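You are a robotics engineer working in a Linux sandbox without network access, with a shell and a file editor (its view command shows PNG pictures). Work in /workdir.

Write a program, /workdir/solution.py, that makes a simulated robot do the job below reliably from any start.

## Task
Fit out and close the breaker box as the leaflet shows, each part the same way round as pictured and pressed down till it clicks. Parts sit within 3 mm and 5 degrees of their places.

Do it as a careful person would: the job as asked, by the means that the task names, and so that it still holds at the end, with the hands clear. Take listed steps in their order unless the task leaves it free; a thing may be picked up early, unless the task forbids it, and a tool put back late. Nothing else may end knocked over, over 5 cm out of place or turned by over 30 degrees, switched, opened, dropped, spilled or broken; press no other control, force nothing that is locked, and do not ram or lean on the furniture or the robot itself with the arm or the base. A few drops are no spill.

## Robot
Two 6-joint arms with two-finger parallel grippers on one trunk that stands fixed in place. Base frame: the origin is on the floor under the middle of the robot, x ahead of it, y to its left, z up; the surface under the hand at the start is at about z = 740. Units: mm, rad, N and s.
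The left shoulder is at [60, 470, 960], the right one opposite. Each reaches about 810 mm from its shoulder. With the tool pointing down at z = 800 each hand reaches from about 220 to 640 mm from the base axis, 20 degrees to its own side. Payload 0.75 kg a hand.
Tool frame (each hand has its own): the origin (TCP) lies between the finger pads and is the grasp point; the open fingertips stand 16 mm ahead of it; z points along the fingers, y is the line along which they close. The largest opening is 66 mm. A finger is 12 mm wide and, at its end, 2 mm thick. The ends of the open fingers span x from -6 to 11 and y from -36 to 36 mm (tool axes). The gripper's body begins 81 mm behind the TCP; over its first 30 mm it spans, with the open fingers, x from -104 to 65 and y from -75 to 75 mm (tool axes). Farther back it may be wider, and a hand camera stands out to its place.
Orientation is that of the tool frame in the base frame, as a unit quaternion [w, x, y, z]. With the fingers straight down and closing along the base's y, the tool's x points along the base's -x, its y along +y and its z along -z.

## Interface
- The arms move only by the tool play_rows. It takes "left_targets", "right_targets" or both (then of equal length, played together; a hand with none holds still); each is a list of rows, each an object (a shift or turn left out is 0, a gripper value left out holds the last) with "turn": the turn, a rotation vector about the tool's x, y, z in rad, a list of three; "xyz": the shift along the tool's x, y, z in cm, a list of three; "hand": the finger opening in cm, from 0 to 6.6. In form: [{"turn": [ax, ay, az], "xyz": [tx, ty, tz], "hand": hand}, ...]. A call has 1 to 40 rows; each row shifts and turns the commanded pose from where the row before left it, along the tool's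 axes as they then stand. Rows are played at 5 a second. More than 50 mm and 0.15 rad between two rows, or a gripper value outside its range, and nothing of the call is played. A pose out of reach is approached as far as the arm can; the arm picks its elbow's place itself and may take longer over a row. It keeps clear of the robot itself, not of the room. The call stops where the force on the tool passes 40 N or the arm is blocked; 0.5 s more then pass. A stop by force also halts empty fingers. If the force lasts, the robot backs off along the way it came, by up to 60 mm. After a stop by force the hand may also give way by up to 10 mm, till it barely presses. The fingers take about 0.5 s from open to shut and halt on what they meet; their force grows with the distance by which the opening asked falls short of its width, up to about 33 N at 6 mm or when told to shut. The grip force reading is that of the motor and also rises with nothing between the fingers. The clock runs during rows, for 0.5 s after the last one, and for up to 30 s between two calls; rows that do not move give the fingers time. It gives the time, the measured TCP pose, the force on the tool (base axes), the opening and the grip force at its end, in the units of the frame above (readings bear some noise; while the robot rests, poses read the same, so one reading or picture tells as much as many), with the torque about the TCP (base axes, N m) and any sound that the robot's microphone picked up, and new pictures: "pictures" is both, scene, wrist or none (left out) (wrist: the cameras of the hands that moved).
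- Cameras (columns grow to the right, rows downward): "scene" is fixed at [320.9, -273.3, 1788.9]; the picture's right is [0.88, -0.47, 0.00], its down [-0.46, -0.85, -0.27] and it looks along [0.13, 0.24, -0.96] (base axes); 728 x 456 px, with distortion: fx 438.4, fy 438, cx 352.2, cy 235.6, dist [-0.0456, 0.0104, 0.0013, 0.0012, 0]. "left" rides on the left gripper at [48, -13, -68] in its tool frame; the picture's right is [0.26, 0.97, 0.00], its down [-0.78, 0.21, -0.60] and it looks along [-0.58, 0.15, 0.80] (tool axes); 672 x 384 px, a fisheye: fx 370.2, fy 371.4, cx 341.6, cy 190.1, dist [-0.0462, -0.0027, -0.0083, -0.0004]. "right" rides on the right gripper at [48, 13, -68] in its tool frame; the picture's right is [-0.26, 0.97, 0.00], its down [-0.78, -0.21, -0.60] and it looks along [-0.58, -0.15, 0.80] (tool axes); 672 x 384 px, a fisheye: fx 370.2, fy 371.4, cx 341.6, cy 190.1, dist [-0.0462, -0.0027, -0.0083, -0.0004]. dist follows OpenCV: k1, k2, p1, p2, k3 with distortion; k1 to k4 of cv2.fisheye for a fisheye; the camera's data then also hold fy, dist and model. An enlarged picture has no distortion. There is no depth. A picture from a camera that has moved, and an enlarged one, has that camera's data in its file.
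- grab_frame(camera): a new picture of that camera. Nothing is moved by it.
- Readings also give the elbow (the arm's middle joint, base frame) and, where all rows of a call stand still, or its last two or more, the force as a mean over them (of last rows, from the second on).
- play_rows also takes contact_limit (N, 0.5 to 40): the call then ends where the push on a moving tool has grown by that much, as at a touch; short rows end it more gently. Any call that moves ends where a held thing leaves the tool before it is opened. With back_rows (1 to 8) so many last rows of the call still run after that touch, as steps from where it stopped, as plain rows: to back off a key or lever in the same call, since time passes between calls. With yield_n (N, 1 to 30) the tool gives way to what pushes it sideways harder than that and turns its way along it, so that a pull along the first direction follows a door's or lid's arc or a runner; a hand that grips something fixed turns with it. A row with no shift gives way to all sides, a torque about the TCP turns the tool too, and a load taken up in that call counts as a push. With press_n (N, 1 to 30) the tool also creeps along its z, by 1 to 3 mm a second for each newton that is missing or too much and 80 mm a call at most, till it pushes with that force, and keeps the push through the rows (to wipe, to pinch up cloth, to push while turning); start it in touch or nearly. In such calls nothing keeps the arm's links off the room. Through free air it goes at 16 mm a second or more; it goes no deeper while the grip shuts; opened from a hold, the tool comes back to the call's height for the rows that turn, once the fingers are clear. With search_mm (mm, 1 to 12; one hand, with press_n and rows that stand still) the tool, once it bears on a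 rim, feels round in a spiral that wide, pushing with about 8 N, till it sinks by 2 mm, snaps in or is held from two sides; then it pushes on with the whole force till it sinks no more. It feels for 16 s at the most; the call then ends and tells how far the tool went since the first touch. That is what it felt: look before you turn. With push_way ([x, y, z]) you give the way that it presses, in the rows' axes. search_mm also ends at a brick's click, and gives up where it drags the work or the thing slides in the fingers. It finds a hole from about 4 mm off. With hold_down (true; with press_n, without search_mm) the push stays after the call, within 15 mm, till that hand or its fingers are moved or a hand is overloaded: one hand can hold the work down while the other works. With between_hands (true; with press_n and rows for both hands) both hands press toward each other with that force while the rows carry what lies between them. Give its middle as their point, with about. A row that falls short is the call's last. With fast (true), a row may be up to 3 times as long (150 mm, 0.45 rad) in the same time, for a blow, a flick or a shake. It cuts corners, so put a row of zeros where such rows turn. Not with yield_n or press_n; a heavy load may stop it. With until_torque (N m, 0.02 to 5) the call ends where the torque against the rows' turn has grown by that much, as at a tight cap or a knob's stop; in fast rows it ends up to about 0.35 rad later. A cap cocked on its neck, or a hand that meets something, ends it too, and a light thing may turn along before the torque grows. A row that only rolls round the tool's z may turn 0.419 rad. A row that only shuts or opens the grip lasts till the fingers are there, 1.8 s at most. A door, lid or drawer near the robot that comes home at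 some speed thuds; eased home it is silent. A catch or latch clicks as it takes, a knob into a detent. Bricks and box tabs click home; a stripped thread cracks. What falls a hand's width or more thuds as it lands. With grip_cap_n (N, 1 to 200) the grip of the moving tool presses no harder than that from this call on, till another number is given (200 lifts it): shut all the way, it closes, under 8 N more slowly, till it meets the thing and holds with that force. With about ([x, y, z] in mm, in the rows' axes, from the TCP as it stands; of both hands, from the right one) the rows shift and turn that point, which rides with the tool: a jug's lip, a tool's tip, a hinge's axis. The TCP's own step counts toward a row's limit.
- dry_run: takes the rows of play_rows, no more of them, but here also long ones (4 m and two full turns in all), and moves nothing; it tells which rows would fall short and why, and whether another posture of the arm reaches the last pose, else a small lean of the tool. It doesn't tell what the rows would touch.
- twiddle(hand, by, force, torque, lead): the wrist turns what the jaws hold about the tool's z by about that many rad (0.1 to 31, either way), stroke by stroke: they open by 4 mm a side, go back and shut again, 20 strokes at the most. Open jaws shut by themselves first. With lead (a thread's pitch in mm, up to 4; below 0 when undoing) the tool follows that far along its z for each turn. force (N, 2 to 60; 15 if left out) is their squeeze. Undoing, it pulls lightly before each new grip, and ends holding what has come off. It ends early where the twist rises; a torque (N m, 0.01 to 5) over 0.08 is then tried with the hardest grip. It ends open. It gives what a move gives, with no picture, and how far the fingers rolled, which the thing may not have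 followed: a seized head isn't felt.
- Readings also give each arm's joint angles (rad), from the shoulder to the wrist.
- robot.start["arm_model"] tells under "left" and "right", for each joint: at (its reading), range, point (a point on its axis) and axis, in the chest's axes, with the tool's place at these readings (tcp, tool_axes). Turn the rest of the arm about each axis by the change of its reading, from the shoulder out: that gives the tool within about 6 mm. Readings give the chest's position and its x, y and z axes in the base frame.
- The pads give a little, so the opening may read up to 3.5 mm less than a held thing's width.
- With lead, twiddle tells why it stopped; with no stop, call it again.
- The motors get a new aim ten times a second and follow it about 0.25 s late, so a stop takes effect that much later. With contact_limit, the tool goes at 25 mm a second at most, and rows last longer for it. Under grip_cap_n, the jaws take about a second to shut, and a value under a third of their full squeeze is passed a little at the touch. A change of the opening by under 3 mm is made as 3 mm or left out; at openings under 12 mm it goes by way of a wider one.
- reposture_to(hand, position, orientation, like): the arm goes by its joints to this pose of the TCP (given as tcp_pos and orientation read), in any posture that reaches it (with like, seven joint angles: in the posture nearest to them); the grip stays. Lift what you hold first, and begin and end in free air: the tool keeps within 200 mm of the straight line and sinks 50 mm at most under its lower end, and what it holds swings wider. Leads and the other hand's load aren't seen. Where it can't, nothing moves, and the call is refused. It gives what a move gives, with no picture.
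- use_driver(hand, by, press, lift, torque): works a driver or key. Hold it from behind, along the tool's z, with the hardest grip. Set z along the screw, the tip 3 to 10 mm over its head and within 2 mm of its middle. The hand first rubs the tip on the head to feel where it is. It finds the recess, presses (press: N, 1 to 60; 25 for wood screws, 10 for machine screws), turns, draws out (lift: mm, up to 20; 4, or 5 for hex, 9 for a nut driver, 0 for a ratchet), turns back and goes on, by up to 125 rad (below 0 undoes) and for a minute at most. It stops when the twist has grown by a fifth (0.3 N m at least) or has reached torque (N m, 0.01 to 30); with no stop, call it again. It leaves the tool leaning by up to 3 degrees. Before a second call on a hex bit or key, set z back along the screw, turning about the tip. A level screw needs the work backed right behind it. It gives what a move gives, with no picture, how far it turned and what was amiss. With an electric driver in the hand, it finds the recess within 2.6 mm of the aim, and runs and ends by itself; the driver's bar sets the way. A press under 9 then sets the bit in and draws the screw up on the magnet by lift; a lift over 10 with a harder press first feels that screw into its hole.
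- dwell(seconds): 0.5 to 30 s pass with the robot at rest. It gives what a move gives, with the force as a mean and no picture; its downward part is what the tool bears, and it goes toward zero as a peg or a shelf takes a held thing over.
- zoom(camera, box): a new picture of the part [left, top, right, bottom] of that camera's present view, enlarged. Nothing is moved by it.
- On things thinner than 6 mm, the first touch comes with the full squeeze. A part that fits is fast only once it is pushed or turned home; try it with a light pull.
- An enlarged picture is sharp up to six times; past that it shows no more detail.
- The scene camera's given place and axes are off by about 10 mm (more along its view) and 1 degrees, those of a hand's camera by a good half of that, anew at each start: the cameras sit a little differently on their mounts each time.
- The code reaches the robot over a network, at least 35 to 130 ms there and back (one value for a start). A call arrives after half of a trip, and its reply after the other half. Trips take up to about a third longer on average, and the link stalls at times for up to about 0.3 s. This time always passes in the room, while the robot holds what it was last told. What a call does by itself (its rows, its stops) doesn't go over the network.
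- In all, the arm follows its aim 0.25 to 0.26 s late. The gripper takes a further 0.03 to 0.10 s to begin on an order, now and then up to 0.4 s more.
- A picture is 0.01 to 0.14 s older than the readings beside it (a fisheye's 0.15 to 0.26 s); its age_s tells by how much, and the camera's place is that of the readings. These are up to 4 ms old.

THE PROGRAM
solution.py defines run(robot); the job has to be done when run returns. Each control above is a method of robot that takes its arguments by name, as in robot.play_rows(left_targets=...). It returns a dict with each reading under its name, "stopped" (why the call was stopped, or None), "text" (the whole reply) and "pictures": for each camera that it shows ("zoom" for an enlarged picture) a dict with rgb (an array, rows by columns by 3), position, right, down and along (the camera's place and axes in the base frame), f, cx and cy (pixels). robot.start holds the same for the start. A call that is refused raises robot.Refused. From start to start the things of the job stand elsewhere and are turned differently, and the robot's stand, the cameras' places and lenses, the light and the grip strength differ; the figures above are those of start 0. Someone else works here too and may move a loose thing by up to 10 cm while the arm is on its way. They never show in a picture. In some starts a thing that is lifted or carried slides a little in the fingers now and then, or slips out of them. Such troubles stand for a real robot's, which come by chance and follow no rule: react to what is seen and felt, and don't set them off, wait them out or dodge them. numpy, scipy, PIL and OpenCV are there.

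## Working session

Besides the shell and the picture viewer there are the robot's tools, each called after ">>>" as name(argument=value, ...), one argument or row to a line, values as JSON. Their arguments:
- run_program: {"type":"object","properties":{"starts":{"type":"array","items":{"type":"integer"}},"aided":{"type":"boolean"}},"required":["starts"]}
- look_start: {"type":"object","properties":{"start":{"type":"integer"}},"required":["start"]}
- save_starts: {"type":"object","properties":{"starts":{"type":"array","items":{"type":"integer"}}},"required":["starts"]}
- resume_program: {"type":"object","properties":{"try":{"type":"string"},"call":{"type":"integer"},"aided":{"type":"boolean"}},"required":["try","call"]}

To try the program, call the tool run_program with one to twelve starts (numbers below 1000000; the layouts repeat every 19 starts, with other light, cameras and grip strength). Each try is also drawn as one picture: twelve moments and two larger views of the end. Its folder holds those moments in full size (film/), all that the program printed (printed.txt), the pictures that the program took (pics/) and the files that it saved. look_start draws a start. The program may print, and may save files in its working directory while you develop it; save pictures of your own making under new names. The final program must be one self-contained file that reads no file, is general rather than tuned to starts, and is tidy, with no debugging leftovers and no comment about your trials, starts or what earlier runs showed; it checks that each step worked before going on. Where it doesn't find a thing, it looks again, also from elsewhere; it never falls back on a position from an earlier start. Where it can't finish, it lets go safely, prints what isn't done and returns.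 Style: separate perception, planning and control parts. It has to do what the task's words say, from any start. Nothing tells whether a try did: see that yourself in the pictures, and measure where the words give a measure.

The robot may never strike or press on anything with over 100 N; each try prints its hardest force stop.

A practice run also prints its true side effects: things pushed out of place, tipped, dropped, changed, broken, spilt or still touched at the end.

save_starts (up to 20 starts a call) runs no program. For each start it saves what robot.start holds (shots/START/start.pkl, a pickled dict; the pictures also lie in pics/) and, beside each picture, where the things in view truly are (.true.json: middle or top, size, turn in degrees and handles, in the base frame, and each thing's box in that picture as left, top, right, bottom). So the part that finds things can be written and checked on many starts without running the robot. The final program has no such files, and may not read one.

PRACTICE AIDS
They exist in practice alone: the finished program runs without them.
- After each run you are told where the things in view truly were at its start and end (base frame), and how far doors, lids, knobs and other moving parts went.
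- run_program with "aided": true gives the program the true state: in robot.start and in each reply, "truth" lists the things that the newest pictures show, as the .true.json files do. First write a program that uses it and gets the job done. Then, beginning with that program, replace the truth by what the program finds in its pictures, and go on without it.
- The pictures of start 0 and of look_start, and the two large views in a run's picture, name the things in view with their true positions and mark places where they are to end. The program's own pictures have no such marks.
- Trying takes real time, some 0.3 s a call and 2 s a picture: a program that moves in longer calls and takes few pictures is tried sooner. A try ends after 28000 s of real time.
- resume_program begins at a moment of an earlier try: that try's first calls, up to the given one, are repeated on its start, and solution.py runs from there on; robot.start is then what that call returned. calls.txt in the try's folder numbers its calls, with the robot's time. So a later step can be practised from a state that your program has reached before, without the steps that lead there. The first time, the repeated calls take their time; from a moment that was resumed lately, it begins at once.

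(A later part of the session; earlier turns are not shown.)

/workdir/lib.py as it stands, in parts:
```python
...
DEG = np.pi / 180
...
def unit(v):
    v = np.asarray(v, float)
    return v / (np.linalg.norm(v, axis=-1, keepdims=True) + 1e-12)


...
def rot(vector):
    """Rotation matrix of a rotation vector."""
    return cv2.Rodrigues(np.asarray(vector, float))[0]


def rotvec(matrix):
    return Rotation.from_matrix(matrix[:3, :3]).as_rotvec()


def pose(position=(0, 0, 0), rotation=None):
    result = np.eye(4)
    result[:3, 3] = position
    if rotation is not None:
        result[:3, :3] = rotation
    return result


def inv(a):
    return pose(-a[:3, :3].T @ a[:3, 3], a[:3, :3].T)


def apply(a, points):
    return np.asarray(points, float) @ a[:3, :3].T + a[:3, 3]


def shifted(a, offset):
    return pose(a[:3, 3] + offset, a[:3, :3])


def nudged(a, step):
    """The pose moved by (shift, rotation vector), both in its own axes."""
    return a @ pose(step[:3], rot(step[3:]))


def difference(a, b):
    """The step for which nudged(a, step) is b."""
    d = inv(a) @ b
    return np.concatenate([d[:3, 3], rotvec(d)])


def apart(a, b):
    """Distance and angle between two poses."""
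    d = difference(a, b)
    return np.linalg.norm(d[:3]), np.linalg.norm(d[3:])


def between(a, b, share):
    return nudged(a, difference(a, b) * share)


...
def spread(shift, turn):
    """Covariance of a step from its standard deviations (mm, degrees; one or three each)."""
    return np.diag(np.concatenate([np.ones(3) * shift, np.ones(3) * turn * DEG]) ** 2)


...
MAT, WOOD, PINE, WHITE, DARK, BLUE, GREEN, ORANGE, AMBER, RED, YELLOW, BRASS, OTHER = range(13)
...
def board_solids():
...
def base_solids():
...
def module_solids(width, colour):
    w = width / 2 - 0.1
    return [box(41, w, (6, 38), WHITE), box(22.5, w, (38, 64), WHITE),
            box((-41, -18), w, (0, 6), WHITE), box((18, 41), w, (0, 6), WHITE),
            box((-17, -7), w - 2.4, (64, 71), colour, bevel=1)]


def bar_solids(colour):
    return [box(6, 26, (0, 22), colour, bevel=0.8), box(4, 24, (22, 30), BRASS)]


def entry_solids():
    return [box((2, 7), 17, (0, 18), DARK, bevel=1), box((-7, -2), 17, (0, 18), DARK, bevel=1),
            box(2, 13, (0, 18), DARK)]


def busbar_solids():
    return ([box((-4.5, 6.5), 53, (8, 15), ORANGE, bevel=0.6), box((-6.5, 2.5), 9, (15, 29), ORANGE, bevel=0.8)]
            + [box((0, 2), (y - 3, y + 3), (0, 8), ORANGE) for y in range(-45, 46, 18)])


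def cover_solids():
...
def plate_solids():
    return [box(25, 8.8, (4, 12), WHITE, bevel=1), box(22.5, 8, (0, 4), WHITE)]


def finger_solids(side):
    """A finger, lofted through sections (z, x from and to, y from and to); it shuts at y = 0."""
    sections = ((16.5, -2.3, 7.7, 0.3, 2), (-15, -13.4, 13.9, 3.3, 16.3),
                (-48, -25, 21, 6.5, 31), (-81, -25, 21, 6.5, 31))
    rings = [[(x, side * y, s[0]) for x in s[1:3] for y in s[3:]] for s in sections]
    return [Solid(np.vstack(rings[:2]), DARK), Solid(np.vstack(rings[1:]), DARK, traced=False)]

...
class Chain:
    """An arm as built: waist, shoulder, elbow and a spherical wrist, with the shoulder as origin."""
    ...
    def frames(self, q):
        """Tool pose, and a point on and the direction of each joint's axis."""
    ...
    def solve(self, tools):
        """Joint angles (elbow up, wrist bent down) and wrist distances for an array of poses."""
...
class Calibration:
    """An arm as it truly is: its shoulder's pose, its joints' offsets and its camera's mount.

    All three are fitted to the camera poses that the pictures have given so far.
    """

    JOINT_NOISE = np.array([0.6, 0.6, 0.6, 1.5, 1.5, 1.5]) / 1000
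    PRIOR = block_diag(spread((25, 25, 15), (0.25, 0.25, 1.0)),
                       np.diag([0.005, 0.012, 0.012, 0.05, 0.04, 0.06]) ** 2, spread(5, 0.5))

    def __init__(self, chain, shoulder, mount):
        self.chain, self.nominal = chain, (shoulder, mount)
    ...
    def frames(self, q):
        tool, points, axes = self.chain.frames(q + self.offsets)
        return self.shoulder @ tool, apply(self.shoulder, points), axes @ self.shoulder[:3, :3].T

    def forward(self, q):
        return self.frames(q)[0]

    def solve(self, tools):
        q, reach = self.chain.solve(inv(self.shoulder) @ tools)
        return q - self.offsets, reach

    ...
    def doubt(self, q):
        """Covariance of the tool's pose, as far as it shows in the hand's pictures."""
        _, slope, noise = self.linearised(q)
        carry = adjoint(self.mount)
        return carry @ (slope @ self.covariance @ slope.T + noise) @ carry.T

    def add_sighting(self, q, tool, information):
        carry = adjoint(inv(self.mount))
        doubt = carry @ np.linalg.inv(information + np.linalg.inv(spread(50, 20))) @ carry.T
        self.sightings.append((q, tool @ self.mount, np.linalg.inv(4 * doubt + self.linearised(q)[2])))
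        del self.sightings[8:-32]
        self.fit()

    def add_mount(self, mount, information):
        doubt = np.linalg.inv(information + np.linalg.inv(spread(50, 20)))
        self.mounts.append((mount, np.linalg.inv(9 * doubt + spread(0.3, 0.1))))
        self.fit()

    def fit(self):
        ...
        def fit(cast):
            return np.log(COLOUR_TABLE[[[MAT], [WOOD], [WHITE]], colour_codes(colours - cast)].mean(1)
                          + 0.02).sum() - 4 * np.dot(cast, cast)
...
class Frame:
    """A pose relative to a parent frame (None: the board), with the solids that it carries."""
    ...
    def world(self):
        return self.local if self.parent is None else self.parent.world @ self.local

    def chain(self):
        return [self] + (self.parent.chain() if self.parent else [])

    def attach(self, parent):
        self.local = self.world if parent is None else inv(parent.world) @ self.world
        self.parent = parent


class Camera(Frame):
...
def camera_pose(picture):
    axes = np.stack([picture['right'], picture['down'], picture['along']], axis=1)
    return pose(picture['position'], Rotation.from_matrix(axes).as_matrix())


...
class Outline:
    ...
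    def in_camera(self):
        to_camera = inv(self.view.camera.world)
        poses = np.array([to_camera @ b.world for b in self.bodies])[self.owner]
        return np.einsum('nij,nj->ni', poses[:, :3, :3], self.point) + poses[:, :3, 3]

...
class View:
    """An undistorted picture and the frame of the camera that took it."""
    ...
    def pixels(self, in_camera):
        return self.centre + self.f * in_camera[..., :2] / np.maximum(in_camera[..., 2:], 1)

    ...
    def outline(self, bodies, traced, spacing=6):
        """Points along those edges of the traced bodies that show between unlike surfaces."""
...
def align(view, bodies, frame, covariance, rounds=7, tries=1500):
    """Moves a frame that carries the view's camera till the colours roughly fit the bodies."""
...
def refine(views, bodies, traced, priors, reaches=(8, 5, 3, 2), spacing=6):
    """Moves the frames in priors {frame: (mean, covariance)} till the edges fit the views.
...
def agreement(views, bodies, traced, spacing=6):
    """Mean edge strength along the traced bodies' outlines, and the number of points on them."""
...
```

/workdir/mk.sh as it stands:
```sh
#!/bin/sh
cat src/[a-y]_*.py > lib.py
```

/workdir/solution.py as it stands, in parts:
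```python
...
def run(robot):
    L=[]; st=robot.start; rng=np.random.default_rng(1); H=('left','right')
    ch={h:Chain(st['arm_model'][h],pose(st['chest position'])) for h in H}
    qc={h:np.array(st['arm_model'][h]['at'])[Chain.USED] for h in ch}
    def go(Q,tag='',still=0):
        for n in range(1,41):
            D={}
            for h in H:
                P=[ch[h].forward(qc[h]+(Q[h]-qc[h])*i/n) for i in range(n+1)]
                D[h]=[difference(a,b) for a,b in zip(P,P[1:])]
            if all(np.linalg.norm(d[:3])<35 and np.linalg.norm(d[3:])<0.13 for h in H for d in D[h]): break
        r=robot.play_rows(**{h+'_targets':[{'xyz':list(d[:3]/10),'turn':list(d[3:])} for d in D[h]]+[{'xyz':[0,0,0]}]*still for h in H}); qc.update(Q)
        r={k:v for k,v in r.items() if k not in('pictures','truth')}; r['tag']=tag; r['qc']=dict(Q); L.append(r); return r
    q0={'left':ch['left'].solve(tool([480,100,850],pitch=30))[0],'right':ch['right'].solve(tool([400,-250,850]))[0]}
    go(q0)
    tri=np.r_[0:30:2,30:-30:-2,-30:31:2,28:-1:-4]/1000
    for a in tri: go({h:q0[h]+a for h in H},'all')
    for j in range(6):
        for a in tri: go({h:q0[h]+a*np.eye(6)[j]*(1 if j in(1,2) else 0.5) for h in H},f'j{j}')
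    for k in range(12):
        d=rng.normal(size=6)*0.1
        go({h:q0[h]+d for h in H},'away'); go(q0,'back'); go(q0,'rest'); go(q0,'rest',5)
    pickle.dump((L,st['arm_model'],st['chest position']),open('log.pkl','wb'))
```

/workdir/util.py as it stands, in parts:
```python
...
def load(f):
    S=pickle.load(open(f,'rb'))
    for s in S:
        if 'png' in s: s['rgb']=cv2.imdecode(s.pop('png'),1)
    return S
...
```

View /workdir/tmp/m.png

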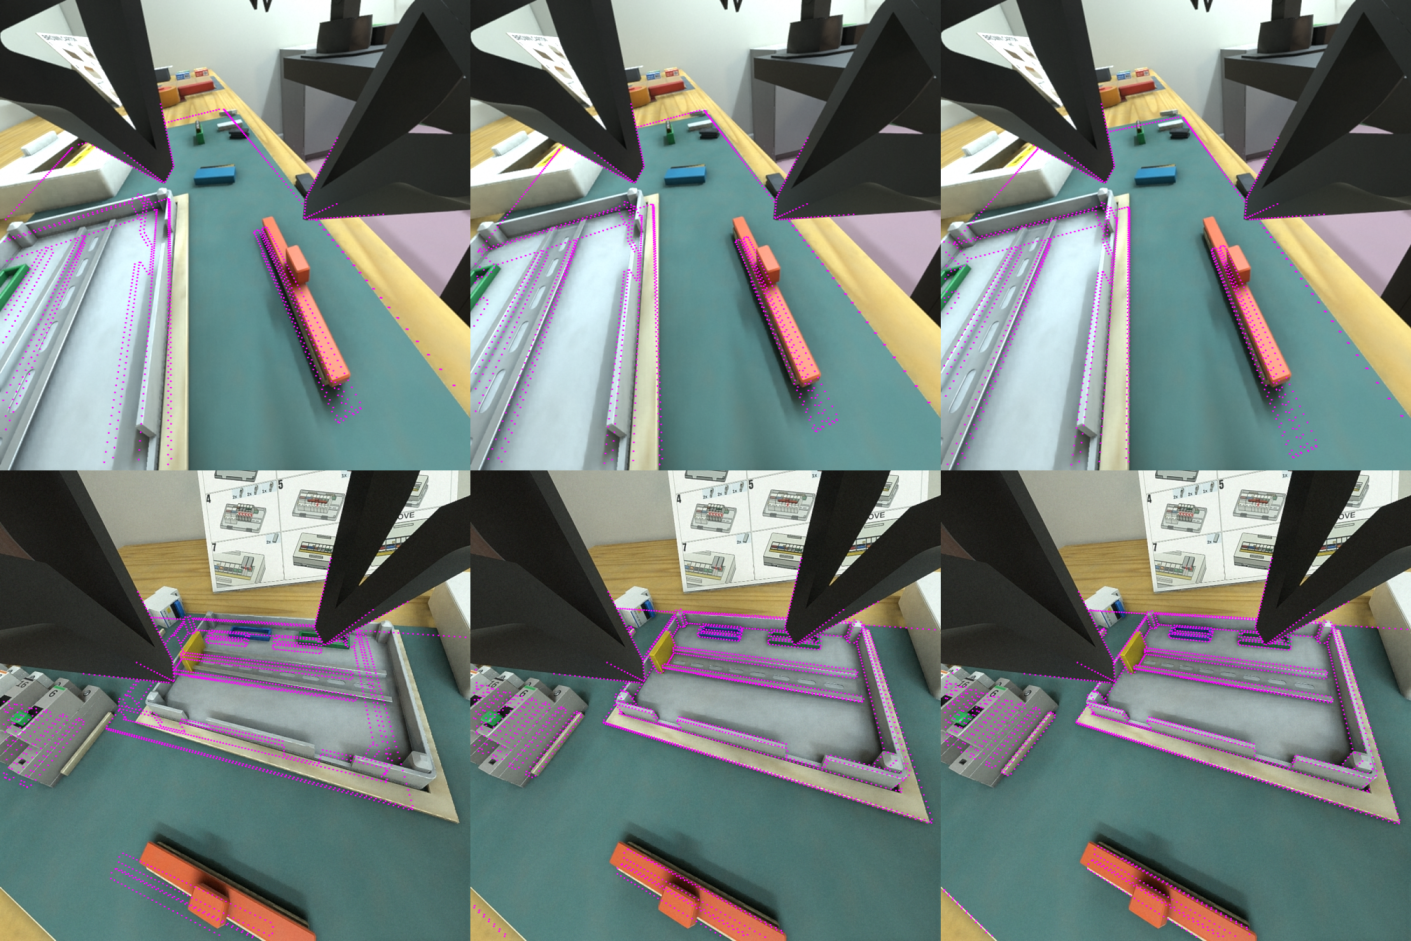

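```bash
cd /workdir/old && ln -sfn ../tmp tmp && python - <<'E'
import armfit,pickle
from lib import *
np.set_printoptions(precision=2,suppress=True,linewidth=200)
A=pickle.load(open('tmp/armdata.pkl','rb')); D=[d for d in A if d['run']=='008_start9' and d['h']=='right']
ch,x,r,w=armfit.fit(D,['off','mount','base'])
for d,ri in zip(D,r): print(d['q'],(abs(d['qc']-d['q']).max()).round(2),round(d['agree'][0],2),ri.round())
E
```

```text
[ 0.82  1.19  0.11 -0.04  1.52  0.3 ] 0.88 0.49 [  4.   3.   9.   5.  35. -12.]
[ 0.81  1.19  0.14 -0.02  1.54  0.29] 0.96 0.48 [ -2.   8.   0.  -6.   8. -16.]
[ 0.81  1.16  0.18 -0.01  1.49  0.41] 0.71 0.54 [-12.   5. -10. -10. -24.  -6.]
[ 0.79  0.67  1.08 -0.12  1.05  0.66] 0.7 0.49 [-1. -0. -0.  1.  5. -2.]
[ 0.9   0.78  0.99 -0.48  1.15 -0.15] 0.59 0.51 [-0. -1. -1. -3.  2. -0.]
[ 0.91  1.13  0.29 -0.45  1.38  0.7 ] 0.65 0.5 [  3.   8.  -2.  -7.   6. -11.]
[ 0.94  1.09  0.26 -0.47  1.87  0.72] 0.68 0.49 [ 2.  4. -1. -0. -1. -2.]
[ 0.92  0.95  0.79 -0.39  1.24  0.11] 0.43 0.43 [ 0. -1. -1.  2.  2. -0.]
[ 0.93  1.17  0.29 -0.24  1.38 -0.55] 0.52 0.48 [-7.  6. -1. -7.  3. -7.]
[ 0.68  0.71  0.97 -0.09  1.18 -1.43] 0.61 0.49 [ 1.  1.  0.  2.  1. -3.]
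[ 1.06  0.91  0.9  -0.67  1.43  0.67] 0.6 0.44 [ 1.  1.  1.  7. -4.  1.]
[ 0.83  0.65  1.19 -0.18  1.02 -0.47] 0.72 0.49 [-0. -2. -0. -2.  2.  1.]
[ 0.9   1.04  0.57 -0.1   1.19  0.64] 0.57 0.47 [ 0. -2. -0. -3. -1.  2.]
[ 0.8   0.78  1.09 -0.7   1.07  0.34] 0.48 0.49 [  0.  -2.   1. -13.   3.   2.]
[ 0.96  1.01  0.53 -0.42  1.59 -0.46] 0.57 0.49 [ 1. -0. -0. -2.  1.  4.]
[ 1.03  1.1   0.45 -0.47  1.3  -0.19] 0.62 0.44 [ 1. -0. -1. -2.  0.  3.]
[ 0.64  0.16  1.46 -0.31  1.9   0.71] 0.55 0.58 [-1.  0.  1.  2.  1.  1.]
[ 0.88  0.5   1.18 -0.36  1.57 -0.61] 0.54 0.5 [-1. -0. -1.  0. -1.  2.]
[ 0.59  0.1   1.54 -0.49  1.51  0.39] 0.6 0.56 [  5.   1.  -1.   7. -18.   5.]
[ 0.75  0.53  1.14 -0.53  1.35  1.32] 0.52 0.57 [-0. -2.  1. -0. -0. -0.]
[ 0.95  0.39  1.48 -0.66  1.51  1.5 ] 0.71 0.56 [ 1.  1.  0.  1. -6. -1.]
[ 0.57  0.57  0.87 -0.52  1.73  0.27] 0.47 0.53 [-3. -1. -0.  2.  5. -6.]
[ 0.55  0.1   1.61 -0.75  1.18  1.14] 0.68 0.47 [ 14.   0.  -5.  14. 108. -99.]
[ 0.93  0.56  1.13 -0.29  1.79  0.15] 0.54 0.52 [ 0.  2.  1.  8. -5.  0.]
[ 0.76  0.61  0.96 -0.48  1.76  0.76] 0.51 0.54 [-0. -1.  1.  0.  5.  1.]
[ 0.9   0.36  1.45 -0.28  1.27  0.14] 0.71 0.49 [-1.  1.  0.  2. -4. -1.]
```

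```bash
cd /workdir && cat > src/g_control.py <<'E'

# ======================================================================================
# Control: one arm
# ======================================================================================

class Setback(Exception):
    """A step did not go as planned."""


class Arm:
    """Moves an arm by its joints, allowing for their friction and give."""

    GIVE = np.array([4.0, 3.0, 4.0, 20.0, 15.0, 30.0]) / 1000  # rad per N m

    def __init__(self, robot, name, origin):
        start = robot.start
        self.robot, self.name = robot, name
        self.side = 1 if name == 'left' else -1
        self.chain = Chain(start['arm_model'][name])
        w, x, y, z = start[name + '_orientation']
        tool = pose(start[name + '_tcp_pos'], Rotation.from_quat([x, y, z, w]).as_matrix())
        self.model = Calibration(self.chain, origin @ pose(start['chest position'] + self.chain.shoulder),
                                 inv(tool) @ camera_pose(start['pictures'][name]))
        self.hand = Frame(pose())
        self.camera = Camera(self.model.mount, self.hand)
        self.fingers = [Frame(pose(), self.hand, finger_solids(side)) for side in (-1, 1)]
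        self.learnt_lag = np.zeros((2, 6))
        self.correction = (np.zeros(6), np.zeros(6))
        self.clicks = 0
        self.read(start)
        self.aim = self.q

    @property
    def tool(self):
        return self.hand.local

    def local_error(self, q):
        """What the last picture showed beyond the calibration; it fades as the arm moves on."""
        where, step = self.correction
        return step * np.exp(-((q - where) ** 2).sum() / 0.2 ** 2)

    def place_frames(self):
        self.hand.local = nudged(self.model.forward(self.q), self.local_error(self.q))
        self.camera.local = self.model.mount
        for side, finger in zip((-1, 1), self.fingers):
            finger.local = pose(Y * side * self.opening / 2)

    def read(self, reply):
        self.q = np.array(reply[self.name + '_joint angles'])[Chain.USED]
        self.opening = reply[self.name + '_gripper_width']
        self.force = np.array(reply.get(self.name + '_mean force', reply[self.name + '_contact_force']))
        self.place_frames()

    def joints_for(self, tool):
        q = self.model.solve(tool)[0]
        return self.model.solve(nudged(tool, -self.local_error(q)))[0]

    def jacobian(self, q, point):
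        """Motion of a point of the tool (mm) for each joint's turn."""
        tool, points, axes = self.model.frames(q)
        return np.cross(axes, apply(tool, point) - points).T

    def lags(self, q):
        """How far the aim leads each joint that turns back (first row) or forth (second row)."""
        stretch = np.linalg.norm(self.chain.frames(q)[1][3, :2]) / 600
        return np.array([[-2.5, -8 - 24 * stretch, -5, -3, -3, -3], [2.5, 3, 5, 3, 3, 3]]) / 1000 + self.learnt_lag

    def send(self, aims, opening=None, still=0):
        """Plays a list of joint aims, one to a row where they lie near enough together."""
        rows, last = [], self.chain.frames(self.aim)[0]
        for aim in aims:
            tool = self.chain.frames(aim)[0]
            shift, turn = apart(last, tool)
            count = int(max(shift / 48, turn / 0.145)) + 1
            way = [between(last, tool, i / count) for i in range(count + 1)]
            rows += [{'xyz': list(step[:3] / 10), 'turn': list(step[3:])} for step in map(difference, way, way[1:])]
            self.aim, last = aim, tool
        rows += [{'xyz': [0, 0, 0]} for _ in range(still)]
        if opening is not None:
            rows[0]['hand'] = float(np.clip(opening, 0, 66)) / 10
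        for first in range(0, len(rows), 40):
            reply = self.robot.play_rows(**{self.name + '_targets': rows[first:first + 40]})
            self.read(reply)
            self.clicks += 'click' in reply['text']
            if reply['stopped'] or 'now the measured' in reply['text']:
                self.aim = self.q
                raise Setback(f"the {self.name} arm was stopped: {reply['stopped']}")

    def follow(self, path, opening=None, still=0, push=None, free=True):
        """Leads the joints through the path.  push adds a force (vector, point of the tool)."""
        aims, last, lag = [], self.q, self.aim - self.q
        if push is not None or not free:
            lag = np.clip(lag, *self.lags(self.q))
        heading, before = np.zeros(6), self.q
        for q in path:
            moves = abs(q - last) > 0.0008
            heading, last = np.where(moves, np.sign(q - last), heading), np.where(moves, q, last)
            low, high = self.lags(q)
            aims.append(q + np.select([heading < 0, heading > 0], [low, high], lag))
            if push is not None:
                aims[-1] += self.GIVE * (push[0] @ self.jacobian(q, push[1])) / 1000
        self.send(aims, opening, still)
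        if free and push is None:
            excess = self.aim - self.q - self.lags(self.q)
            for row, sign in enumerate((-1, 1)):
                moved = (heading == sign) & (abs(self.q - before) > 0.002)
                self.learnt_lag[row] += np.where(moved, 0.5 * excess[row], sign * np.maximum(sign * excess[row], 0))
            overlap = np.maximum(0.001 - np.diff(self.lags(self.q), axis=0)[0], 0)
            self.learnt_lag += overlap * np.array([-1.0 * (heading >= 0), 1.0 * (heading < 0)])
            self.learnt_lag = np.clip(self.learnt_lag, -0.025, 0.025)

    def swing(self, waypoints, opening=None, pace=35):
        """Travels through joint waypoints, easing in and out; pace is in mm a row."""
        path = []
        for a, b in zip([self.q] + list(waypoints), waypoints):
            count = int(max(abs(b - a) * [700, 700, 450, 300, 300, 280]) / pace * 1.3) + 1
            path += [a + (b - a) * (1 - np.cos(np.pi * (i + 1) / count)) / 2 for i in range(count)]
        self.follow(path, opening, still=1)

    def line(self, goal, pace):
        shift, turn = apart(self.tool, goal)
        count = int(max(shift, 200 * turn) / pace) + 1
        return [self.joints_for(between(self.tool, goal, (i + 1) / count)) for i in range(count)]

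    def glide(self, goal, pace=10, **options):
        self.follow(self.line(goal, pace), **options)

    def step_to(self, goal, point):
        """Joint angles that bring the point to its goal and leave a nearly right wrist alone."""
        change = self.joints_for(goal) - self.q
        left = np.where(abs(change) < [0, 0, 0, 0.007, 0.007, 0.007], change, 0)
        jacobian = self.jacobian(self.q, point)
        change[:3] += np.linalg.solve(jacobian[:, :3], jacobian @ left)
        return self.q + change - left

    def miss(self, goal, point):
        return apply(self.tool, point) - apply(goal, point)

    def settle(self, goal, point, within=(0.8, 0.8, 1.5), tries=12):
        """Corrects in free air till the point of the tool is where the goal has it."""
        for _ in range(tries):
            if (abs(self.miss(goal, point)) < within).all() and apart(self.tool, goal)[1] < DEG * max(1, min(within)):
                return True
            self.follow([self.step_to(goal, point)])
        return False

    def grip(self, opening):
        self.send([self.aim], opening, still=3)

E
cat > dev.py <<'E'
# development harness: logs calls, keeps pictures
import pickle, time, os, sys
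np.set_printoptions(precision=1,suppress=True,linewidth=200)
LOG=open('log.txt','w')
def log(*a): print(*a,file=LOG,flush=True)
class Spy:
    KNOWN=('tcp_pos','orientation','contact_force','mean force','moment','gripper_width','grasp_force','joint angles','elbow','chest','joints allow')
    def __init__(s,robot): s.r=robot; s.start=robot.start; s.Refused=robot.Refused; s.n=0; s.truth=robot.start.get('truth'); s.last=robot.start
    def __getstate__(s): return dict(n=s.n,truth=s.truth)
    def __setstate__(s,d): s.__dict__.update(d)
    def __getattr__(s,k):
        if k.startswith('_') or k=='r': raise AttributeError(k)
        def f(**kw):
            r=getattr(s.r,k)(**kw); s.n+=1
            if r.get('truth'): s.truth=r['truth']
            if k not in('zoom','grab_frame'):
                s.last=r; odd=[l for l in r['text'].split('\n')[1:] if not any(w in l.split(':')[0] for w in s.KNOWN)]
                if odd or r['stopped']: log('   !!',s.n,odd,r['stopped'])
            return r
        return f
def overlay(view,bodies,traced=None,spacing=5,flip=True):
    im=view.rgb.copy(); o=view.outline(bodies,traced or bodies,spacing)
    if len(o):
        for p in view.pixels(o.in_camera()): cv2.circle(im,(int(round(p[0]*16)),int(round(p[1]*16))),10,(255,0,255),-1,cv2.LINE_AA,4)
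    return im[::-1,::-1] if flip else im
E
cat > exp0.py <<'E'
TIP=np.array([2.7,0,14])
def grasp(point,closing,approach):
    z=unit(approach); y=unit(closing-z*(z@np.array(closing,float))); R=np.stack([np.cross(y,z),y,z],1); return pose(point-R@TIP,R)
def lean(az,tilt): return np.array([np.cos(az*DEG)*np.sin(tilt*DEG),np.sin(az*DEG)*np.sin(tilt*DEG),-np.cos(tilt*DEG)])
def radial(p,az,tilt,roll=0): return grasp(np.array(p,float),rot(lean(az,tilt)*roll*DEG)@rot(Z*az*DEG)@Y,lean(az,tilt))
class Lab:
    def __init__(s,robot):
        s.robot=robot=Spy(robot); tr=robot.start['truth']; s.b=b=np.array([t for t in tr if 'board' in t['name']][0]['centre'])
        s.arms={h:Arm(robot,h,pose(-b)) for h in('left','right')}
        s.board=Frame(pose(),None,board_solids()); s.base=Frame(pose([55,0,0]),None,base_solids())
        s.P={k:Frame(pose([x,y,0]),None,m) for k,x,y,m in [('e1',-122,-185,entry_solids()),('e2',-122,-250,entry_solids()),('neutral',-60,-205,bar_solids(BLUE)),('earth',-60,-300,bar_solids(GREEN)),
          ('red',75,345,module_solids(36,RED)),('g1',-65,180,module_solids(18,GREEN)),('k1',-65,230,module_solids(18,DARK)),('o',-65,280,module_solids(18,AMBER)),('g2',-65,330,module_solids(18,GREEN)),('k2',-65,380,module_solids(18,DARK)),
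          ('bus',-112,0,busbar_solids()),('cover',70,-280,cover_solids()),('p1',-122,-325,plate_solids())]}
        for a in s.arms.values():
            T=radial([200,700*a.side,1000],50*a.side,0); x,y,z,w=Rotation.from_matrix(T[:3,:3]).as_quat(); q=a.chain.solve(shifted(T,-a.chain.shoulder-robot.start['chest position']))[0]
            a.swing([q]); log('lag',(a.aim-a.q)*1000); a.park=q
            a.read(robot.reposture_to(hand=a.name,position=list(T[:3,3]),orientation=[w,x,y,z],like=list(np.insert(q,2,0)))); a.aim=q; a.learnt_lag*=0; log('lag',(a.aim-a.q)*1000,robot.last['t'])
        for a in s.arms.values():
            for p,az,t,roll in (([-20,60,190],-30,0,0),([0,20,130],-45,25,60),([0,60,110],-45,20,-70),([-40,250,150],0,0,0)):
                s.go(a,radial(np.array(p)*[1,a.side,1],az*a.side,t,roll*a.side)); s.look(a)
            a.swing([a.park])
    def bodies(s): return [s.board,s.base,*s.P.values()]+[f for a in s.arms.values() for f in a.fingers]
    def go(s,a,T,opening=None):
        q,reach=a.model.solve(T); assert reach<597,reach; a.swing([a.joints_for(T)],opening); log('go',a.name,'reach %.0f'%reach,q,'miss',a.miss(T,TIP),'lag',(a.aim-a.q)*1000)
    def look(s,a,parts={},name=None,tag=''):
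        a.send([a.aim]); pic=s.robot.zoom(camera=a.name,box=[75,0,615,200])['pictures']['zoom']; v=View(pic,a.camera); B=s.bodies(); cal=a.model
        if len(cal.mounts)<3:
            info=refine([v],a.fingers,a.fingers,{a.camera:(cal.mount,cal.covariance[12:,12:]*2)},(5,3,2,2) if cal.mounts else (50,30,20,12,8,5,3,2)); cal.add_mount(a.camera.local,info); a.place_frames()
        p=a.tool; D=cal.doubt(a.q); sd=np.sqrt(np.trace(D[:3,:3])+150**2*np.trace(D[3:,3:]))
        if sd>5: align(v,B,a.hand,D)
        T=[s.board,s.base]; info=refine([v],B,T,{a.hand:(p,D*2)},(12,8,5,3,2,2)); ag=agreement([v],B,T)[0]; d=(a.tool-p)[:3,3]
        if ag>0.3: cal.add_sighting(a.q,a.tool,info); a.correction=(a.q,0.7*difference(cal.forward(a.q),a.camera.world@inv(cal.mount)))
        a.place_frames(); o=[]
        for f,c in parts.items():
            l=f.local; refine([v],B,[f],{f:(l,c)},(20,12,8,5,3,2)); o+=['fit',difference(l,f.local)*np.r_[1,1,1,[57.3]*3],'%.2f'%agreement([v],B,[f])[0]]
        log('look',s.robot.n,tag,'sd %.1f ag %.2f'%(sd,ag),d,*o); cv2.imwrite(f'v{s.robot.n:04d}.jpg',overlay(v,B)[...,::-1])
        if name: s.true(name)
    def true(s,name,shot=False):
        if shot: s.robot.zoom(camera='scene',box=[200,60,520,260])
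        f=s.P[name]; V=np.vstack([x.vertices for x in f.solids]); c=apply(f.world,(V.min(0)+V.max(0))/2); t=min(s.robot.truth,key=lambda t:np.linalg.norm(t['centre']-s.b-c))
        log('  true',s.robot.n,t['name'],t['centre']-s.b,t['yaw']+90,t['tilt'],'mine',c,rotvec(f.world)/DEG)
    def settle(s,a,T,point=TIP,**kw):
        n=s.robot.n; ok=a.settle(T,point,**kw); log('settle',s.robot.n-n,ok,a.miss(T,point),'%.1f'%(apart(a.tool,T)[1]/DEG),'learnt',(a.learnt_lag*1000).round().astype(int).tolist())
    def pick(s,a,name,G,width,up=70):
        f=s.P[name]; T=f.world@G; s.go(a,shifted(T,Z*150),min(66,width+16)); a.glide(shifted(T,Z*45),20); s.settle(a,shifted(T,Z*40),within=(2,2,4))
        s.look(a,{f:spread((2,2,.1),(.1,.1,3))},name,'pre'); T=f.world@G; a.glide(shifted(T,Z*4),6); s.settle(a,T,within=(1,1,1)); a.grip(0); f.attach(a.hand); log('grip',name,a.opening,s.robot.last[a.name+'_grasp_force'],a.miss(T,TIP))
        a.glide(shifted(T,Z*up),8,free=False); s.look(a,{f:spread(1.5,3)},name,'held')
    def hover(s,a,name,goal,h,high=110):
        f=s.P[name]; s.go(a,shifted(goal@inv(f.local),Z*high)); a.glide(shifted(goal@inv(f.local),Z*(h+12)),15)
        for i in range(2):
            s.settle(a,shifted(goal@inv(f.local),Z*h),f.local[:3,3]); s.look(a,{f:spread(.5,1)},name,'hover')
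        s.settle(a,shifted(goal@inv(f.local),Z*h),f.local[:3,3])
    def state(s,a,T,pt,tag): log('  ',s.robot.n,tag,a.miss(T,pt),rotvec(a.tool@inv(T))/DEG,'F',a.force,'lag',((a.aim-a.q)*1000).round().astype(int),a.opening)
    def lower(s,a,name,goal,h,forces=(2,4,7,10,14,18,22,26)):
        f=s.P[name]; T=goal@inv(f.local); pt=f.local[:3,3]; c=a.clicks
        for z in np.arange(h-2,-4,-2):
            a.follow([a.step_to(shifted(T,Z*z),pt)],free=False); s.state(a,T,pt,f'z{z}')
            if a.miss(T,pt)[2]>z+3.5: break
        for F in forces:
            if a.clicks>c: break
            a.follow([a.step_to(shifted(T,Z*(a.miss(T,pt)[2]-1)),pt)],push=(-Z*F,pt),still=2); s.state(a,T,pt,f'F{F}')
        s.look(a,{f:spread(1.5,3)},name,'down')
    def release(s,a,name,width,up=100):
        a.follow([a.q],free=False); a.grip(min(66,width+8)); s.P[name].attach(None); a.glide(shifted(a.tool,Z*40),8,free=False); s.look(a,{s.P[name]:spread(1.5,3)},name,'left'); a.glide(shifted(a.tool,Z*up),20); s.save()
    def save(s): pickle.dump(s,open(f'lab{s.robot.n}.pkl','wb')); log('saved',s.robot.n)
def resume(robot,f):
    s=pickle.load(open('/workdir/runs/'+f,'rb')); s.robot.r=robot; s.robot.last=robot.start; return s
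E
cat > tmp/exp.py <<'E'
def run(robot):
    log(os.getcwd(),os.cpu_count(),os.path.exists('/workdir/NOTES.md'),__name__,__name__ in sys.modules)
    s=Lab(robot); L,R=s.arms.values()
    try: s.save()
    except Exception as e: log(e); Lab.save=lambda s:None
    s.pick(R,'e1',grasp([0,0,9],-X,lean(90,20)),14); g=pose([-21.5,-60,6]); s.hover(R,'e1',g,23); s.lower(R,'e1',g,23); s.release(R,'e1',14)
    s.pick(R,'earth',grasp([0,0,16],-X,lean(90,50)),12); g=pose([113,-48,3]); s.hover(R,'earth',g,14); s.lower(R,'earth',g,14); s.release(R,'earth',12)
    R.swing([R.park])
    s.pick(L,'red',grasp([0,0,48],X,lean(-90,0)),45,90); g=pose([55,80.5,5]); s.hover(L,'red',g,40); s.lower(L,'red',g,22); s.release(L,'red',45)
E
cat > mkexp.sh <<'E'
#!/bin/sh
./mk.sh; cat lib.py dev.py exp0.py tmp/exp.py > solution.py
E
chmod +x mkexp.sh; ./mkexp.sh
```

```text
(no output)
```

>>> run_program(
  starts=[6],
  aided=true,
)

```text
start 6: the program crashed; ended at 63 s after 20 calls; force stops 0; side effects: none; picture: runs/010_start6/film.png
truly, at the start (base frame, mm): neutral bar middle [380.0, -135.0, 763.0], turned -90.0 degrees; earth bar middle [380.0, -230.0, 763.0], turned -90.0 degrees; cable entry middle [318.0, -115.0, 757.0], turned -90.0 degrees; cable entry middle [318.0, -180.0, 757.0], turned -90.0 degrees; red-lever main switch middle [515.0, 415.0, 783.0], turned -90.0 degrees; blue-lever safety switch middle [578.0, 324.0, 766.0], turned -8.0 degrees; orange-lever breaker middle [375.0, 350.0, 783.0], turned -90.0 degrees; black-lever breaker middle [375.0, 450.0, 783.0], turned -90.0 degrees; black-lever breaker middle [375.0, 300.0, 783.0], turned -90.0 degrees; green-lever breaker middle [375.0, 400.0, 783.0], turned -90.0 degrees; green-lever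 breaker middle [375.0, 250.0, 783.0], turned -90.0 degrees; comb busbar middle [328.0, 70.0, 763.0], turned -90.0 degrees; front cover middle [510.0, -210.0, 778.0], turned -90.0 degrees; blanking plate middle [318.0, -255.0, 754.0], turned -90.0 degrees; blanking plate middle [306.0, -337.0, 754.0], turned -123.0 degrees; breaker box board middle [440.0, 70.0, 748.0], turned -90.0 degrees
truly, at the end (base frame, mm): neutral bar middle [380.0, -135.0, 763.0], turned -90.0 degrees; earth bar middle [380.0, -230.0, 763.0], turned -90.0 degrees; cable entry middle [318.0, -115.0, 757.0], turned -90.0 degrees; cable entry middle [318.0, -180.0, 757.0], turned -90.0 degrees; red-lever main switch middle [515.0, 415.0, 783.0], turned -90.0 degrees; blue-lever safety switch middle [578.0, 324.0, 766.0], turned -8.0 degrees; orange-lever breaker middle [375.0, 350.0, 783.0], turned -90.0 degrees; black-lever breaker middle [375.0, 450.0, 783.0], turned -90.0 degrees; black-lever breaker middle [375.0, 300.0, 783.0], turned -90.0 degrees; green-lever breaker middle [375.0, 400.0, 783.0], turned -90.0 degrees; green-lever breaker middle [375.0, 250.0, 783.0], turned -90.0 degrees; comb busbar middle [328.0, 70.0, 763.0], turned -90.0 degrees; front cover middle [510.0, -210.0, 778.0], turned -90.0 degrees; blanking plate middle [318.0, -255.0, 754.0], turned -90.0 degrees; blanking plate middle [306.0, -337.0, 754.0], turned -123.0 degrees; brown carton left bottom flap middle [333.0, -825.0, 748.0], turned to 0.0 degrees (shut 90.0, open 0.0)
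truly, parts that move: brown carton left bottom flap turns from 90 (shut) to 0 (open) degrees: 0 at the start, 0 to 0 on the way, 0 at the end
Traceback (most recent call last):
  File "solution.py", line 916, in run
    s=Lab(robot); L,R=s.arms.values()
  File "solution.py", line 866, in __init__
    s.go(a,radial(np.array(p)*[1,a.side,1],az*a.side,t,roll*a.side)); s.look(a)
    ~~~~^^^^^^^^^^^^^^^^^^^^^^^^^^^^^^^^^^^^^^^^^^^^^^^^^^^^^^^^^^^^
  File "solution.py", line 870, in go
    q,reach=a.model.solve(T); assert reach<597,reach; a.swing([a.joints_for(T)],opening); log('go',a.name,'reach %.0f'%reach,q,'miss',a.miss(T,TIP),'lag',(a.aim-a.q)*1000)
                                     ^^^^^^^^^
AssertionError: 632.2863295150847
```

```bash
cd /workdir; cat runs/010*/log.txt
```

```text
/workdir/runs/010_start6 2 True <run_path> False
lag [  8.  -16.3  -7.7 -18.    0.7  15.2]
lag [  3.5   0.6 -12.7  -3.    3.7   5.2] 12.4
lag [ 10.  -25.2  -9.7 -23.    1.6  15.2]
lag [  3.5  -6.4 -12.7  -2.    1.6   5.2] 25.1
go left reach 533 [ 0.8  0.5  1.2 -0.   1.4  0.2] miss [-2.   2.5 -8.1] lag [  2.1  -9.3 -12.    0.   -2.1  -2. ]
look 10  sd 44.4 ag 0.54 [ 1.8 -1.5  1.4]
go left reach 460 [ 0.8  0.4  1.6  0.1  0.7 -1.1] miss [-1.5  2.3 -5.1] lag [  3.1 -33.5   4.1   4.9 -11.8  -8.1]
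look 13  sd 3.6 ag 0.53 [-0.7 -1.  -0.9]
go left reach 447 [0.7 0.4 1.7 0.1 0.7 1.1] miss [-1.8  0.5 -2.9] lag [ -1.6 -32.9   1.9  -4.7  -1.7   8.5]
look 16  sd 2.2 ag 0.56 [-0.5 -0.4  0. ]
go left reach 403 [0.4 0.2 1.9 0.1 1.1 0.4] miss [-0.1 -0.2 -0.6] lag [ -4.9 -26.9  -1.3  -0.1   6.1  -5.3]
look 19  sd 2.4 ag 0.48 [0.9 0.8 1.1]
```

```bash
cd /workdir
cat >> dev.py <<'E'
def picklable():
    import types; m=types.ModuleType(__name__); m.__dict__.update(globals()); sys.modules[__name__]=m
E
python - <<'E'
s=open('exp0.py').read()
s=s.replace("s.robot=robot=Spy(robot);","picklable(); s.robot=robot=Spy(robot);").replace("    s=pickle.load(","    picklable(); s=pickle.load(")
s=s.replace("np.array(p)*[1,a.side,1],","np.array(p)*[1,a.side,1]-Y*min(0,b[1]*a.side)*a.side,")
open('exp0.py','w').write(s)
E
sed -i '/os.getcwd/d' tmp/exp.py; ./mkexp.sh
```

```text
(no output)
```

>>> run_program(
  starts=[6],
  aided=true,
)

```text
start 6: the program crashed; ended at 178 s after 93 calls; force stops 0; side effects: dist earth is still touched; picture: runs/011_start6/film.png
truly, at the start (base frame, mm): neutral bar middle [380.0, -135.0, 763.0], turned -90.0 degrees; earth bar middle [380.0, -230.0, 763.0], turned -90.0 degrees; cable entry middle [318.0, -115.0, 757.0], turned -90.0 degrees; cable entry middle [318.0, -180.0, 757.0], turned -90.0 degrees; red-lever main switch middle [515.0, 415.0, 783.0], turned -90.0 degrees; blue-lever safety switch middle [578.0, 324.0, 766.0], turned -8.0 degrees; orange-lever breaker middle [375.0, 350.0, 783.0], turned -90.0 degrees; black-lever breaker middle [375.0, 450.0, 783.0], turned -90.0 degrees; black-lever breaker middle [375.0, 300.0, 783.0], turned -90.0 degrees; green-lever breaker middle [375.0, 400.0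, 783.0], turned -90.0 degrees; green-lever breaker middle [375.0, 250.0, 783.0], turned -90.0 degrees; comb busbar middle [328.0, 70.0, 763.0], turned -90.0 degrees; front cover middle [510.0, -210.0, 778.0], turned -90.0 degrees; blanking plate middle [318.0, -255.0, 754.0], turned -90.0 degrees; blanking plate middle [306.0, -337.0, 754.0], turned -123.0 degrees; breaker box board middle [440.0, 70.0, 748.0], turned -90.0 degrees
truly, at the end (base frame, mm): neutral bar middle [380.0, -135.0, 763.0], turned -90.0 degrees; earth bar middle [377.0, -230.0, 831.0], turned -90.0 degrees; cable entry middle [417.0, 9.0, 763.0], turned -91.0 degrees; cable entry middle [318.0, -180.0, 757.0], turned -90.0 degrees; red-lever main switch middle [515.0, 415.0, 783.0], turned -90.0 degrees; blue-lever safety switch middle [578.0, 324.0, 766.0], turned -8.0 degrees; orange-lever breaker middle [375.0, 350.0, 783.0], turned -90.0 degrees; black-lever breaker middle [375.0, 450.0, 783.0], turned -90.0 degrees; black-lever breaker middle [375.0, 300.0, 783.0], turned -90.0 degrees; green-lever breaker middle [375.0, 400.0, 783.0], turned -90.0 degrees; green-lever breaker middle [375.0, 250.0, 783.0], turned -90.0 degrees; comb busbar middle [328.0, 70.0, 763.0], turned -90.0 degrees; front cover middle [510.0, -210.0, 778.0], turned -90.0 degrees; blanking plate middle [318.0, -255.0, 754.0], turned -90.0 degrees; blanking plate middle [306.0, -337.0, 754.0], turned -123.0 degrees; breaker box board middle [440.0, 70.0, 748.0], turned -90.0 degrees
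truly, parts that move: brown carton left bottom flap turns from 90 (shut) to 0 (open) degrees: 0 at the start, 0 to 0 on the way, 0 at the end
Traceback (most recent call last):
  File "solution.py", line 921, in run
    s.pick(R,'earth',grasp([0,0,16],-X,lean(90,50)),12); g=pose([113,-48,3]); s.hover(R,'earth',g,14); s.lower(R,'earth',g,14); s.release(R,'earth',12)
                                                                              ~~~~~~~^^^^^^^^^^^^^^^^
  File "solution.py", line 897, in hover
    f=s.P[name]; s.go(a,shifted(goal@inv(f.local),Z*high)); a.glide(shifted(goal@inv(f.local),Z*(h+12)),15)
                 ~~~~^^^^^^^^^^^^^^^^^^^^^^^^^^^^^^^^^^^^^
  File "solution.py", line 872, in go
    q,reach=a.model.solve(T); assert reach<597,reach; a.swing([a.joints_for(T)],opening); log('go',a.name,'reach %.0f'%reach,q,'miss',a.miss(T,TIP),'lag',(a.aim-a.q)*1000)
                                     ^^^^^^^^^
AssertionError: 603.4313114987478
```

```bash
cd /workdir; tail -n +13 runs/011*/log.txt
```

```text
go right reach 581 [0.8 0.8 0.8 0.  1.6 0.3] miss [-0.2 -4.  -8.3] lag [  5.2  -7.4 -14.1   2.   -1.9   2.1]
look 24  sd 44.7 ag 0.47 [-6.3  7.4  3.9]
go right reach 522 [ 0.9  0.6  1.3 -0.1  0.9 -0.9] miss [-2.6 -2.5 -6.9] lag [  4.1 -34.7  -2.3  -4.8  -7.8   1.2]
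look 27  sd 3.9 ag 0.46 [ 1.  -1.2 -0.4]
go right reach 507 [ 0.8  0.6  1.4 -0.1  0.9  1.3] miss [-2.2 -0.  -3.5] lag [ -4.8 -36.4   0.7   0.9  -3.4   5.2]
look 30  sd 2.3 ag 0.51 [-0.8 -0.6 -0.9]
go right reach 445 [ 0.6  0.3  1.7 -0.1  1.2  0.6] miss [0.1 0.9 1.2] lag [ -3.3 -27.7   1.1  -2.3   0.3  -5.2]
look 33  sd 2.7 ag 0.38 [-0.  -0.4 -0.2]
saved 35
go right reach 421 [ 0.8  0.2  1.8  0.2  0.9 -0.9] miss [ 0. -2. -2.] lag [  5.5  -1.3 -17.3   4.1  -0.   -3.7]
settle 0 True [-0.1  1.9  3.8] 0.5 learnt [[0, -2, -8, 0, -2, -9], [-1, -8, 0, 6, -2, 3]]
look 40 pre sd 2.1 ag 0.39 [-0.2 -0.2  0.5] fit [ 0.4  0.6  0.   0.   0.  -0.2] 0.45
  true 40 cable entry [-122. -185.    9.] 0.0 0 mine [-121.6 -184.4    9. ] [ 0.   0.  -0.2]
settle 1 True [-0.3 -0.7 -0.5] 0.1 learnt [[0, -2, -9, -1, -2, 1], [-1, -7, -3, 1, -2, 7]]
grip e1 12.8 32.9 [ 0.2 -0.2 -1.5]
look 46 held sd 1.7 ag 0.50 [0.3 0.2 0.4] fit [ 0.1  1.3 -0.5 -1.2  1.8  1.1] 0.46
  true 46 cable entry [-123. -185.   77.] 0.0 0 mine [-123.  -184.2   77. ] [-1.5  1.8  1. ]
go right reach 556 [ 0.9  0.8  1.   0.2  1.1 -0.8] miss [-0.6 -2.9 -3.1] lag [  1.8  -1.1 -27.2   4.1   4.7   1. ]
settle 5 True [-0.  -0.5  0.1] 0.3 learnt [[0, -6, -16, 3, -2, 2], [2, -8, -12, 2, 3, 3]]
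look 55 hover sd 1.6 ag 0.39 [-0.7 -0.7 -0.5] fit [ 0.   0.1 -0.1  0.   0.  -0.1] 0.46
  true 55 cable entry [-22. -62.  38.] -1.0 2 mine [-22.  -60.9  37.5] [-0.3 -0.1  0.1]
settle 2 True [-0.3 -0.2 -0.8] 0.3 learnt [[-1, -8, -14, 3, -3, 2], [2, -9, -9, 2, 3, 3]]
look 59 hover sd 1.4 ag 0.39 [ 0.6 -0.3  0.4] fit [ 0.   0.2 -0.1  0.   0.1 -0.1] 0.45
  true 59 cable entry [-22. -61.  38.] -1.0 2 mine [-21.3 -60.3  37.4] [-0.2  0.1  0.1]
settle 0 True [ 0.1 -0.3 -0.6] 0.2 learnt [[-1, -8, -14, 3, -3, 2], [2, -9, -9, 2, 3, 3]]
   60 z21 [-0.2  1.3 22.3] [ 0.1 -0.3  0.1] F [13.3 14.2 -4.3] lag [  3 -36  -5   5  -2   1] 12.8
   61 z19 [-0.2  1.2 20.6] [ 0.1 -0.2 -0. ] F [0.9 1.9 3. ] lag [-5 -4 -5  5  0 -1] 12.8
   62 z17 [-0.7  0.3 17.4] [-0.2  0.  -0.1] F [-11.2 -12.5   3. ] lag [ -5  -6 -18   7  -2  -4] 12.8
   63 z15 [ 0.2  0.8 16.9] [-0.  -0.3  0. ] F [1.2 2.7 4.4] lag [-4 -3 -4  5 -5 -6] 12.8
   64 z13 [ 0.7  1.5 16. ] [ 0.3 -0.1 -0.3] F [-5.4 -7.6  3.9] lag [ -4  -1 -19   4  -1   1] 12.8
   65 z11 [ 1.1  2.  16.2] [ 0.5 -0.3 -0.2] F [-2.3 -1.6  5. ] lag [ -4   2 -18   3   2   3] 12.8
   66 F2 [-0.5 -0.6 13.4] [ 0.1  0.1 -0.1] F [6.5 8.1 2.6] lag [-4 -2 -8  1 14  6] 12.8
   67 F4 [-0.2 -0.2 12. ] [0.  0.1 0. ] F [-7.3 -7.7  3.4] lag [ -3   1 -13  -2   8   8] 12.8
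   68 F7 [-0.6 -0.2  9.1] [-0.   0.2  0.2] F [-4.6 -3.5  5.3] lag [ -3   4 -10  -8  12  11] 12.8
   69 F10 [-0.9 -1.3  4.9] [-0.4 -0.1  0.5] F [4.4 6.3 5.4] lag [ -5  11 -13  -3  21  10] 12.8
   70 F14 [-0.3 -0.4  2.1] [-0.5 -0.5  1. ] F [0.2 0.8 9.9] lag [-5 19 -4 -6 23 13] 12.8
   71 F18 [-0.8 -0.7  0.8] [-0.3  0.1  0.3] F [-1.2 -0.7 16.4] lag [-4 28  3 -6 18  7] 12.8
   !! 72 ['heard: snap'] None
   72 F22 [ 0.1 -0.6  0.2] [-0.  -0.3  0. ] F [10.  11.3 24.3] lag [ -3  38  18 -18  17   6] 12.8
   73 F26 [-0.5 -1.1 -0. ] [-0.2 -0.1  0.2] F [-0.9 -1.6 23.1] lag [  5  45  13 -21  23   8] 12.8
look 75 down sd 1.3 ag 0.29 [-0.1  0.1 -0.1] fit [-0.1  0.4  0.   0.7  0.8  0.4] 0.43
  true 75 cable entry [-23. -61.  15.] -1.0 1 mine [-22.  -60.8  15. ] [0.5 0.6 0.5]
look 80 left sd 1.3 ag 0.35 [0.7 0.4 0.2] fit [ 1.3 -0.3  0.2  0.3  1.  -0.1] 0.12
  true 80 cable entry [-23. -61.  15.] -1.0 0 mine [-22.4 -63.2  11.6] [0.4 2.  0.3]
saved 81
go right reach 354 [ 0.3  0.2  2.1  1.   1.  -2. ] miss [ 1.5 -1.7  1.2] lag [  0.  -18.6  -6.4   6.3   0.8  -1.4]
settle 2 True [0.5 0.  1. ] 0.4 learnt [[1, 0, -14, 2, 0, 4], [3, -2, -10, 2, 3, 4]]
look 87 pre sd 2.2 ag 0.35 [ 0.  -0.3 -0. ] fit [ 0.8  0.1  0.   0.  -0.   0.4] 0.28
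  true 87 earth bar [ -60. -300.   15.] 0.0 0 mine [ -59.2 -299.9   15. ] [ 0.  -0.   0.4]
settle 1 True [ 0.3 -0.  -0.1] 0.2 learnt [[1, 0, -13, 2, 0, 5], [3, -3, -10, 3, 3, 4]]
grip earth 10.8 32.6 [ 0.3  0.1 -0.3]
look 93 held sd 1.6 ag 0.44 [-0.   0.1 -0. ] fit [ 0.  -0.5  1.  -1.8  0.2  0.6] 0.36
  true 93 earth bar [ -63. -300.   83.] 0.0 1 mine [ -62.8 -299.6   83.2] [-1.9  1.1  0.9]
```

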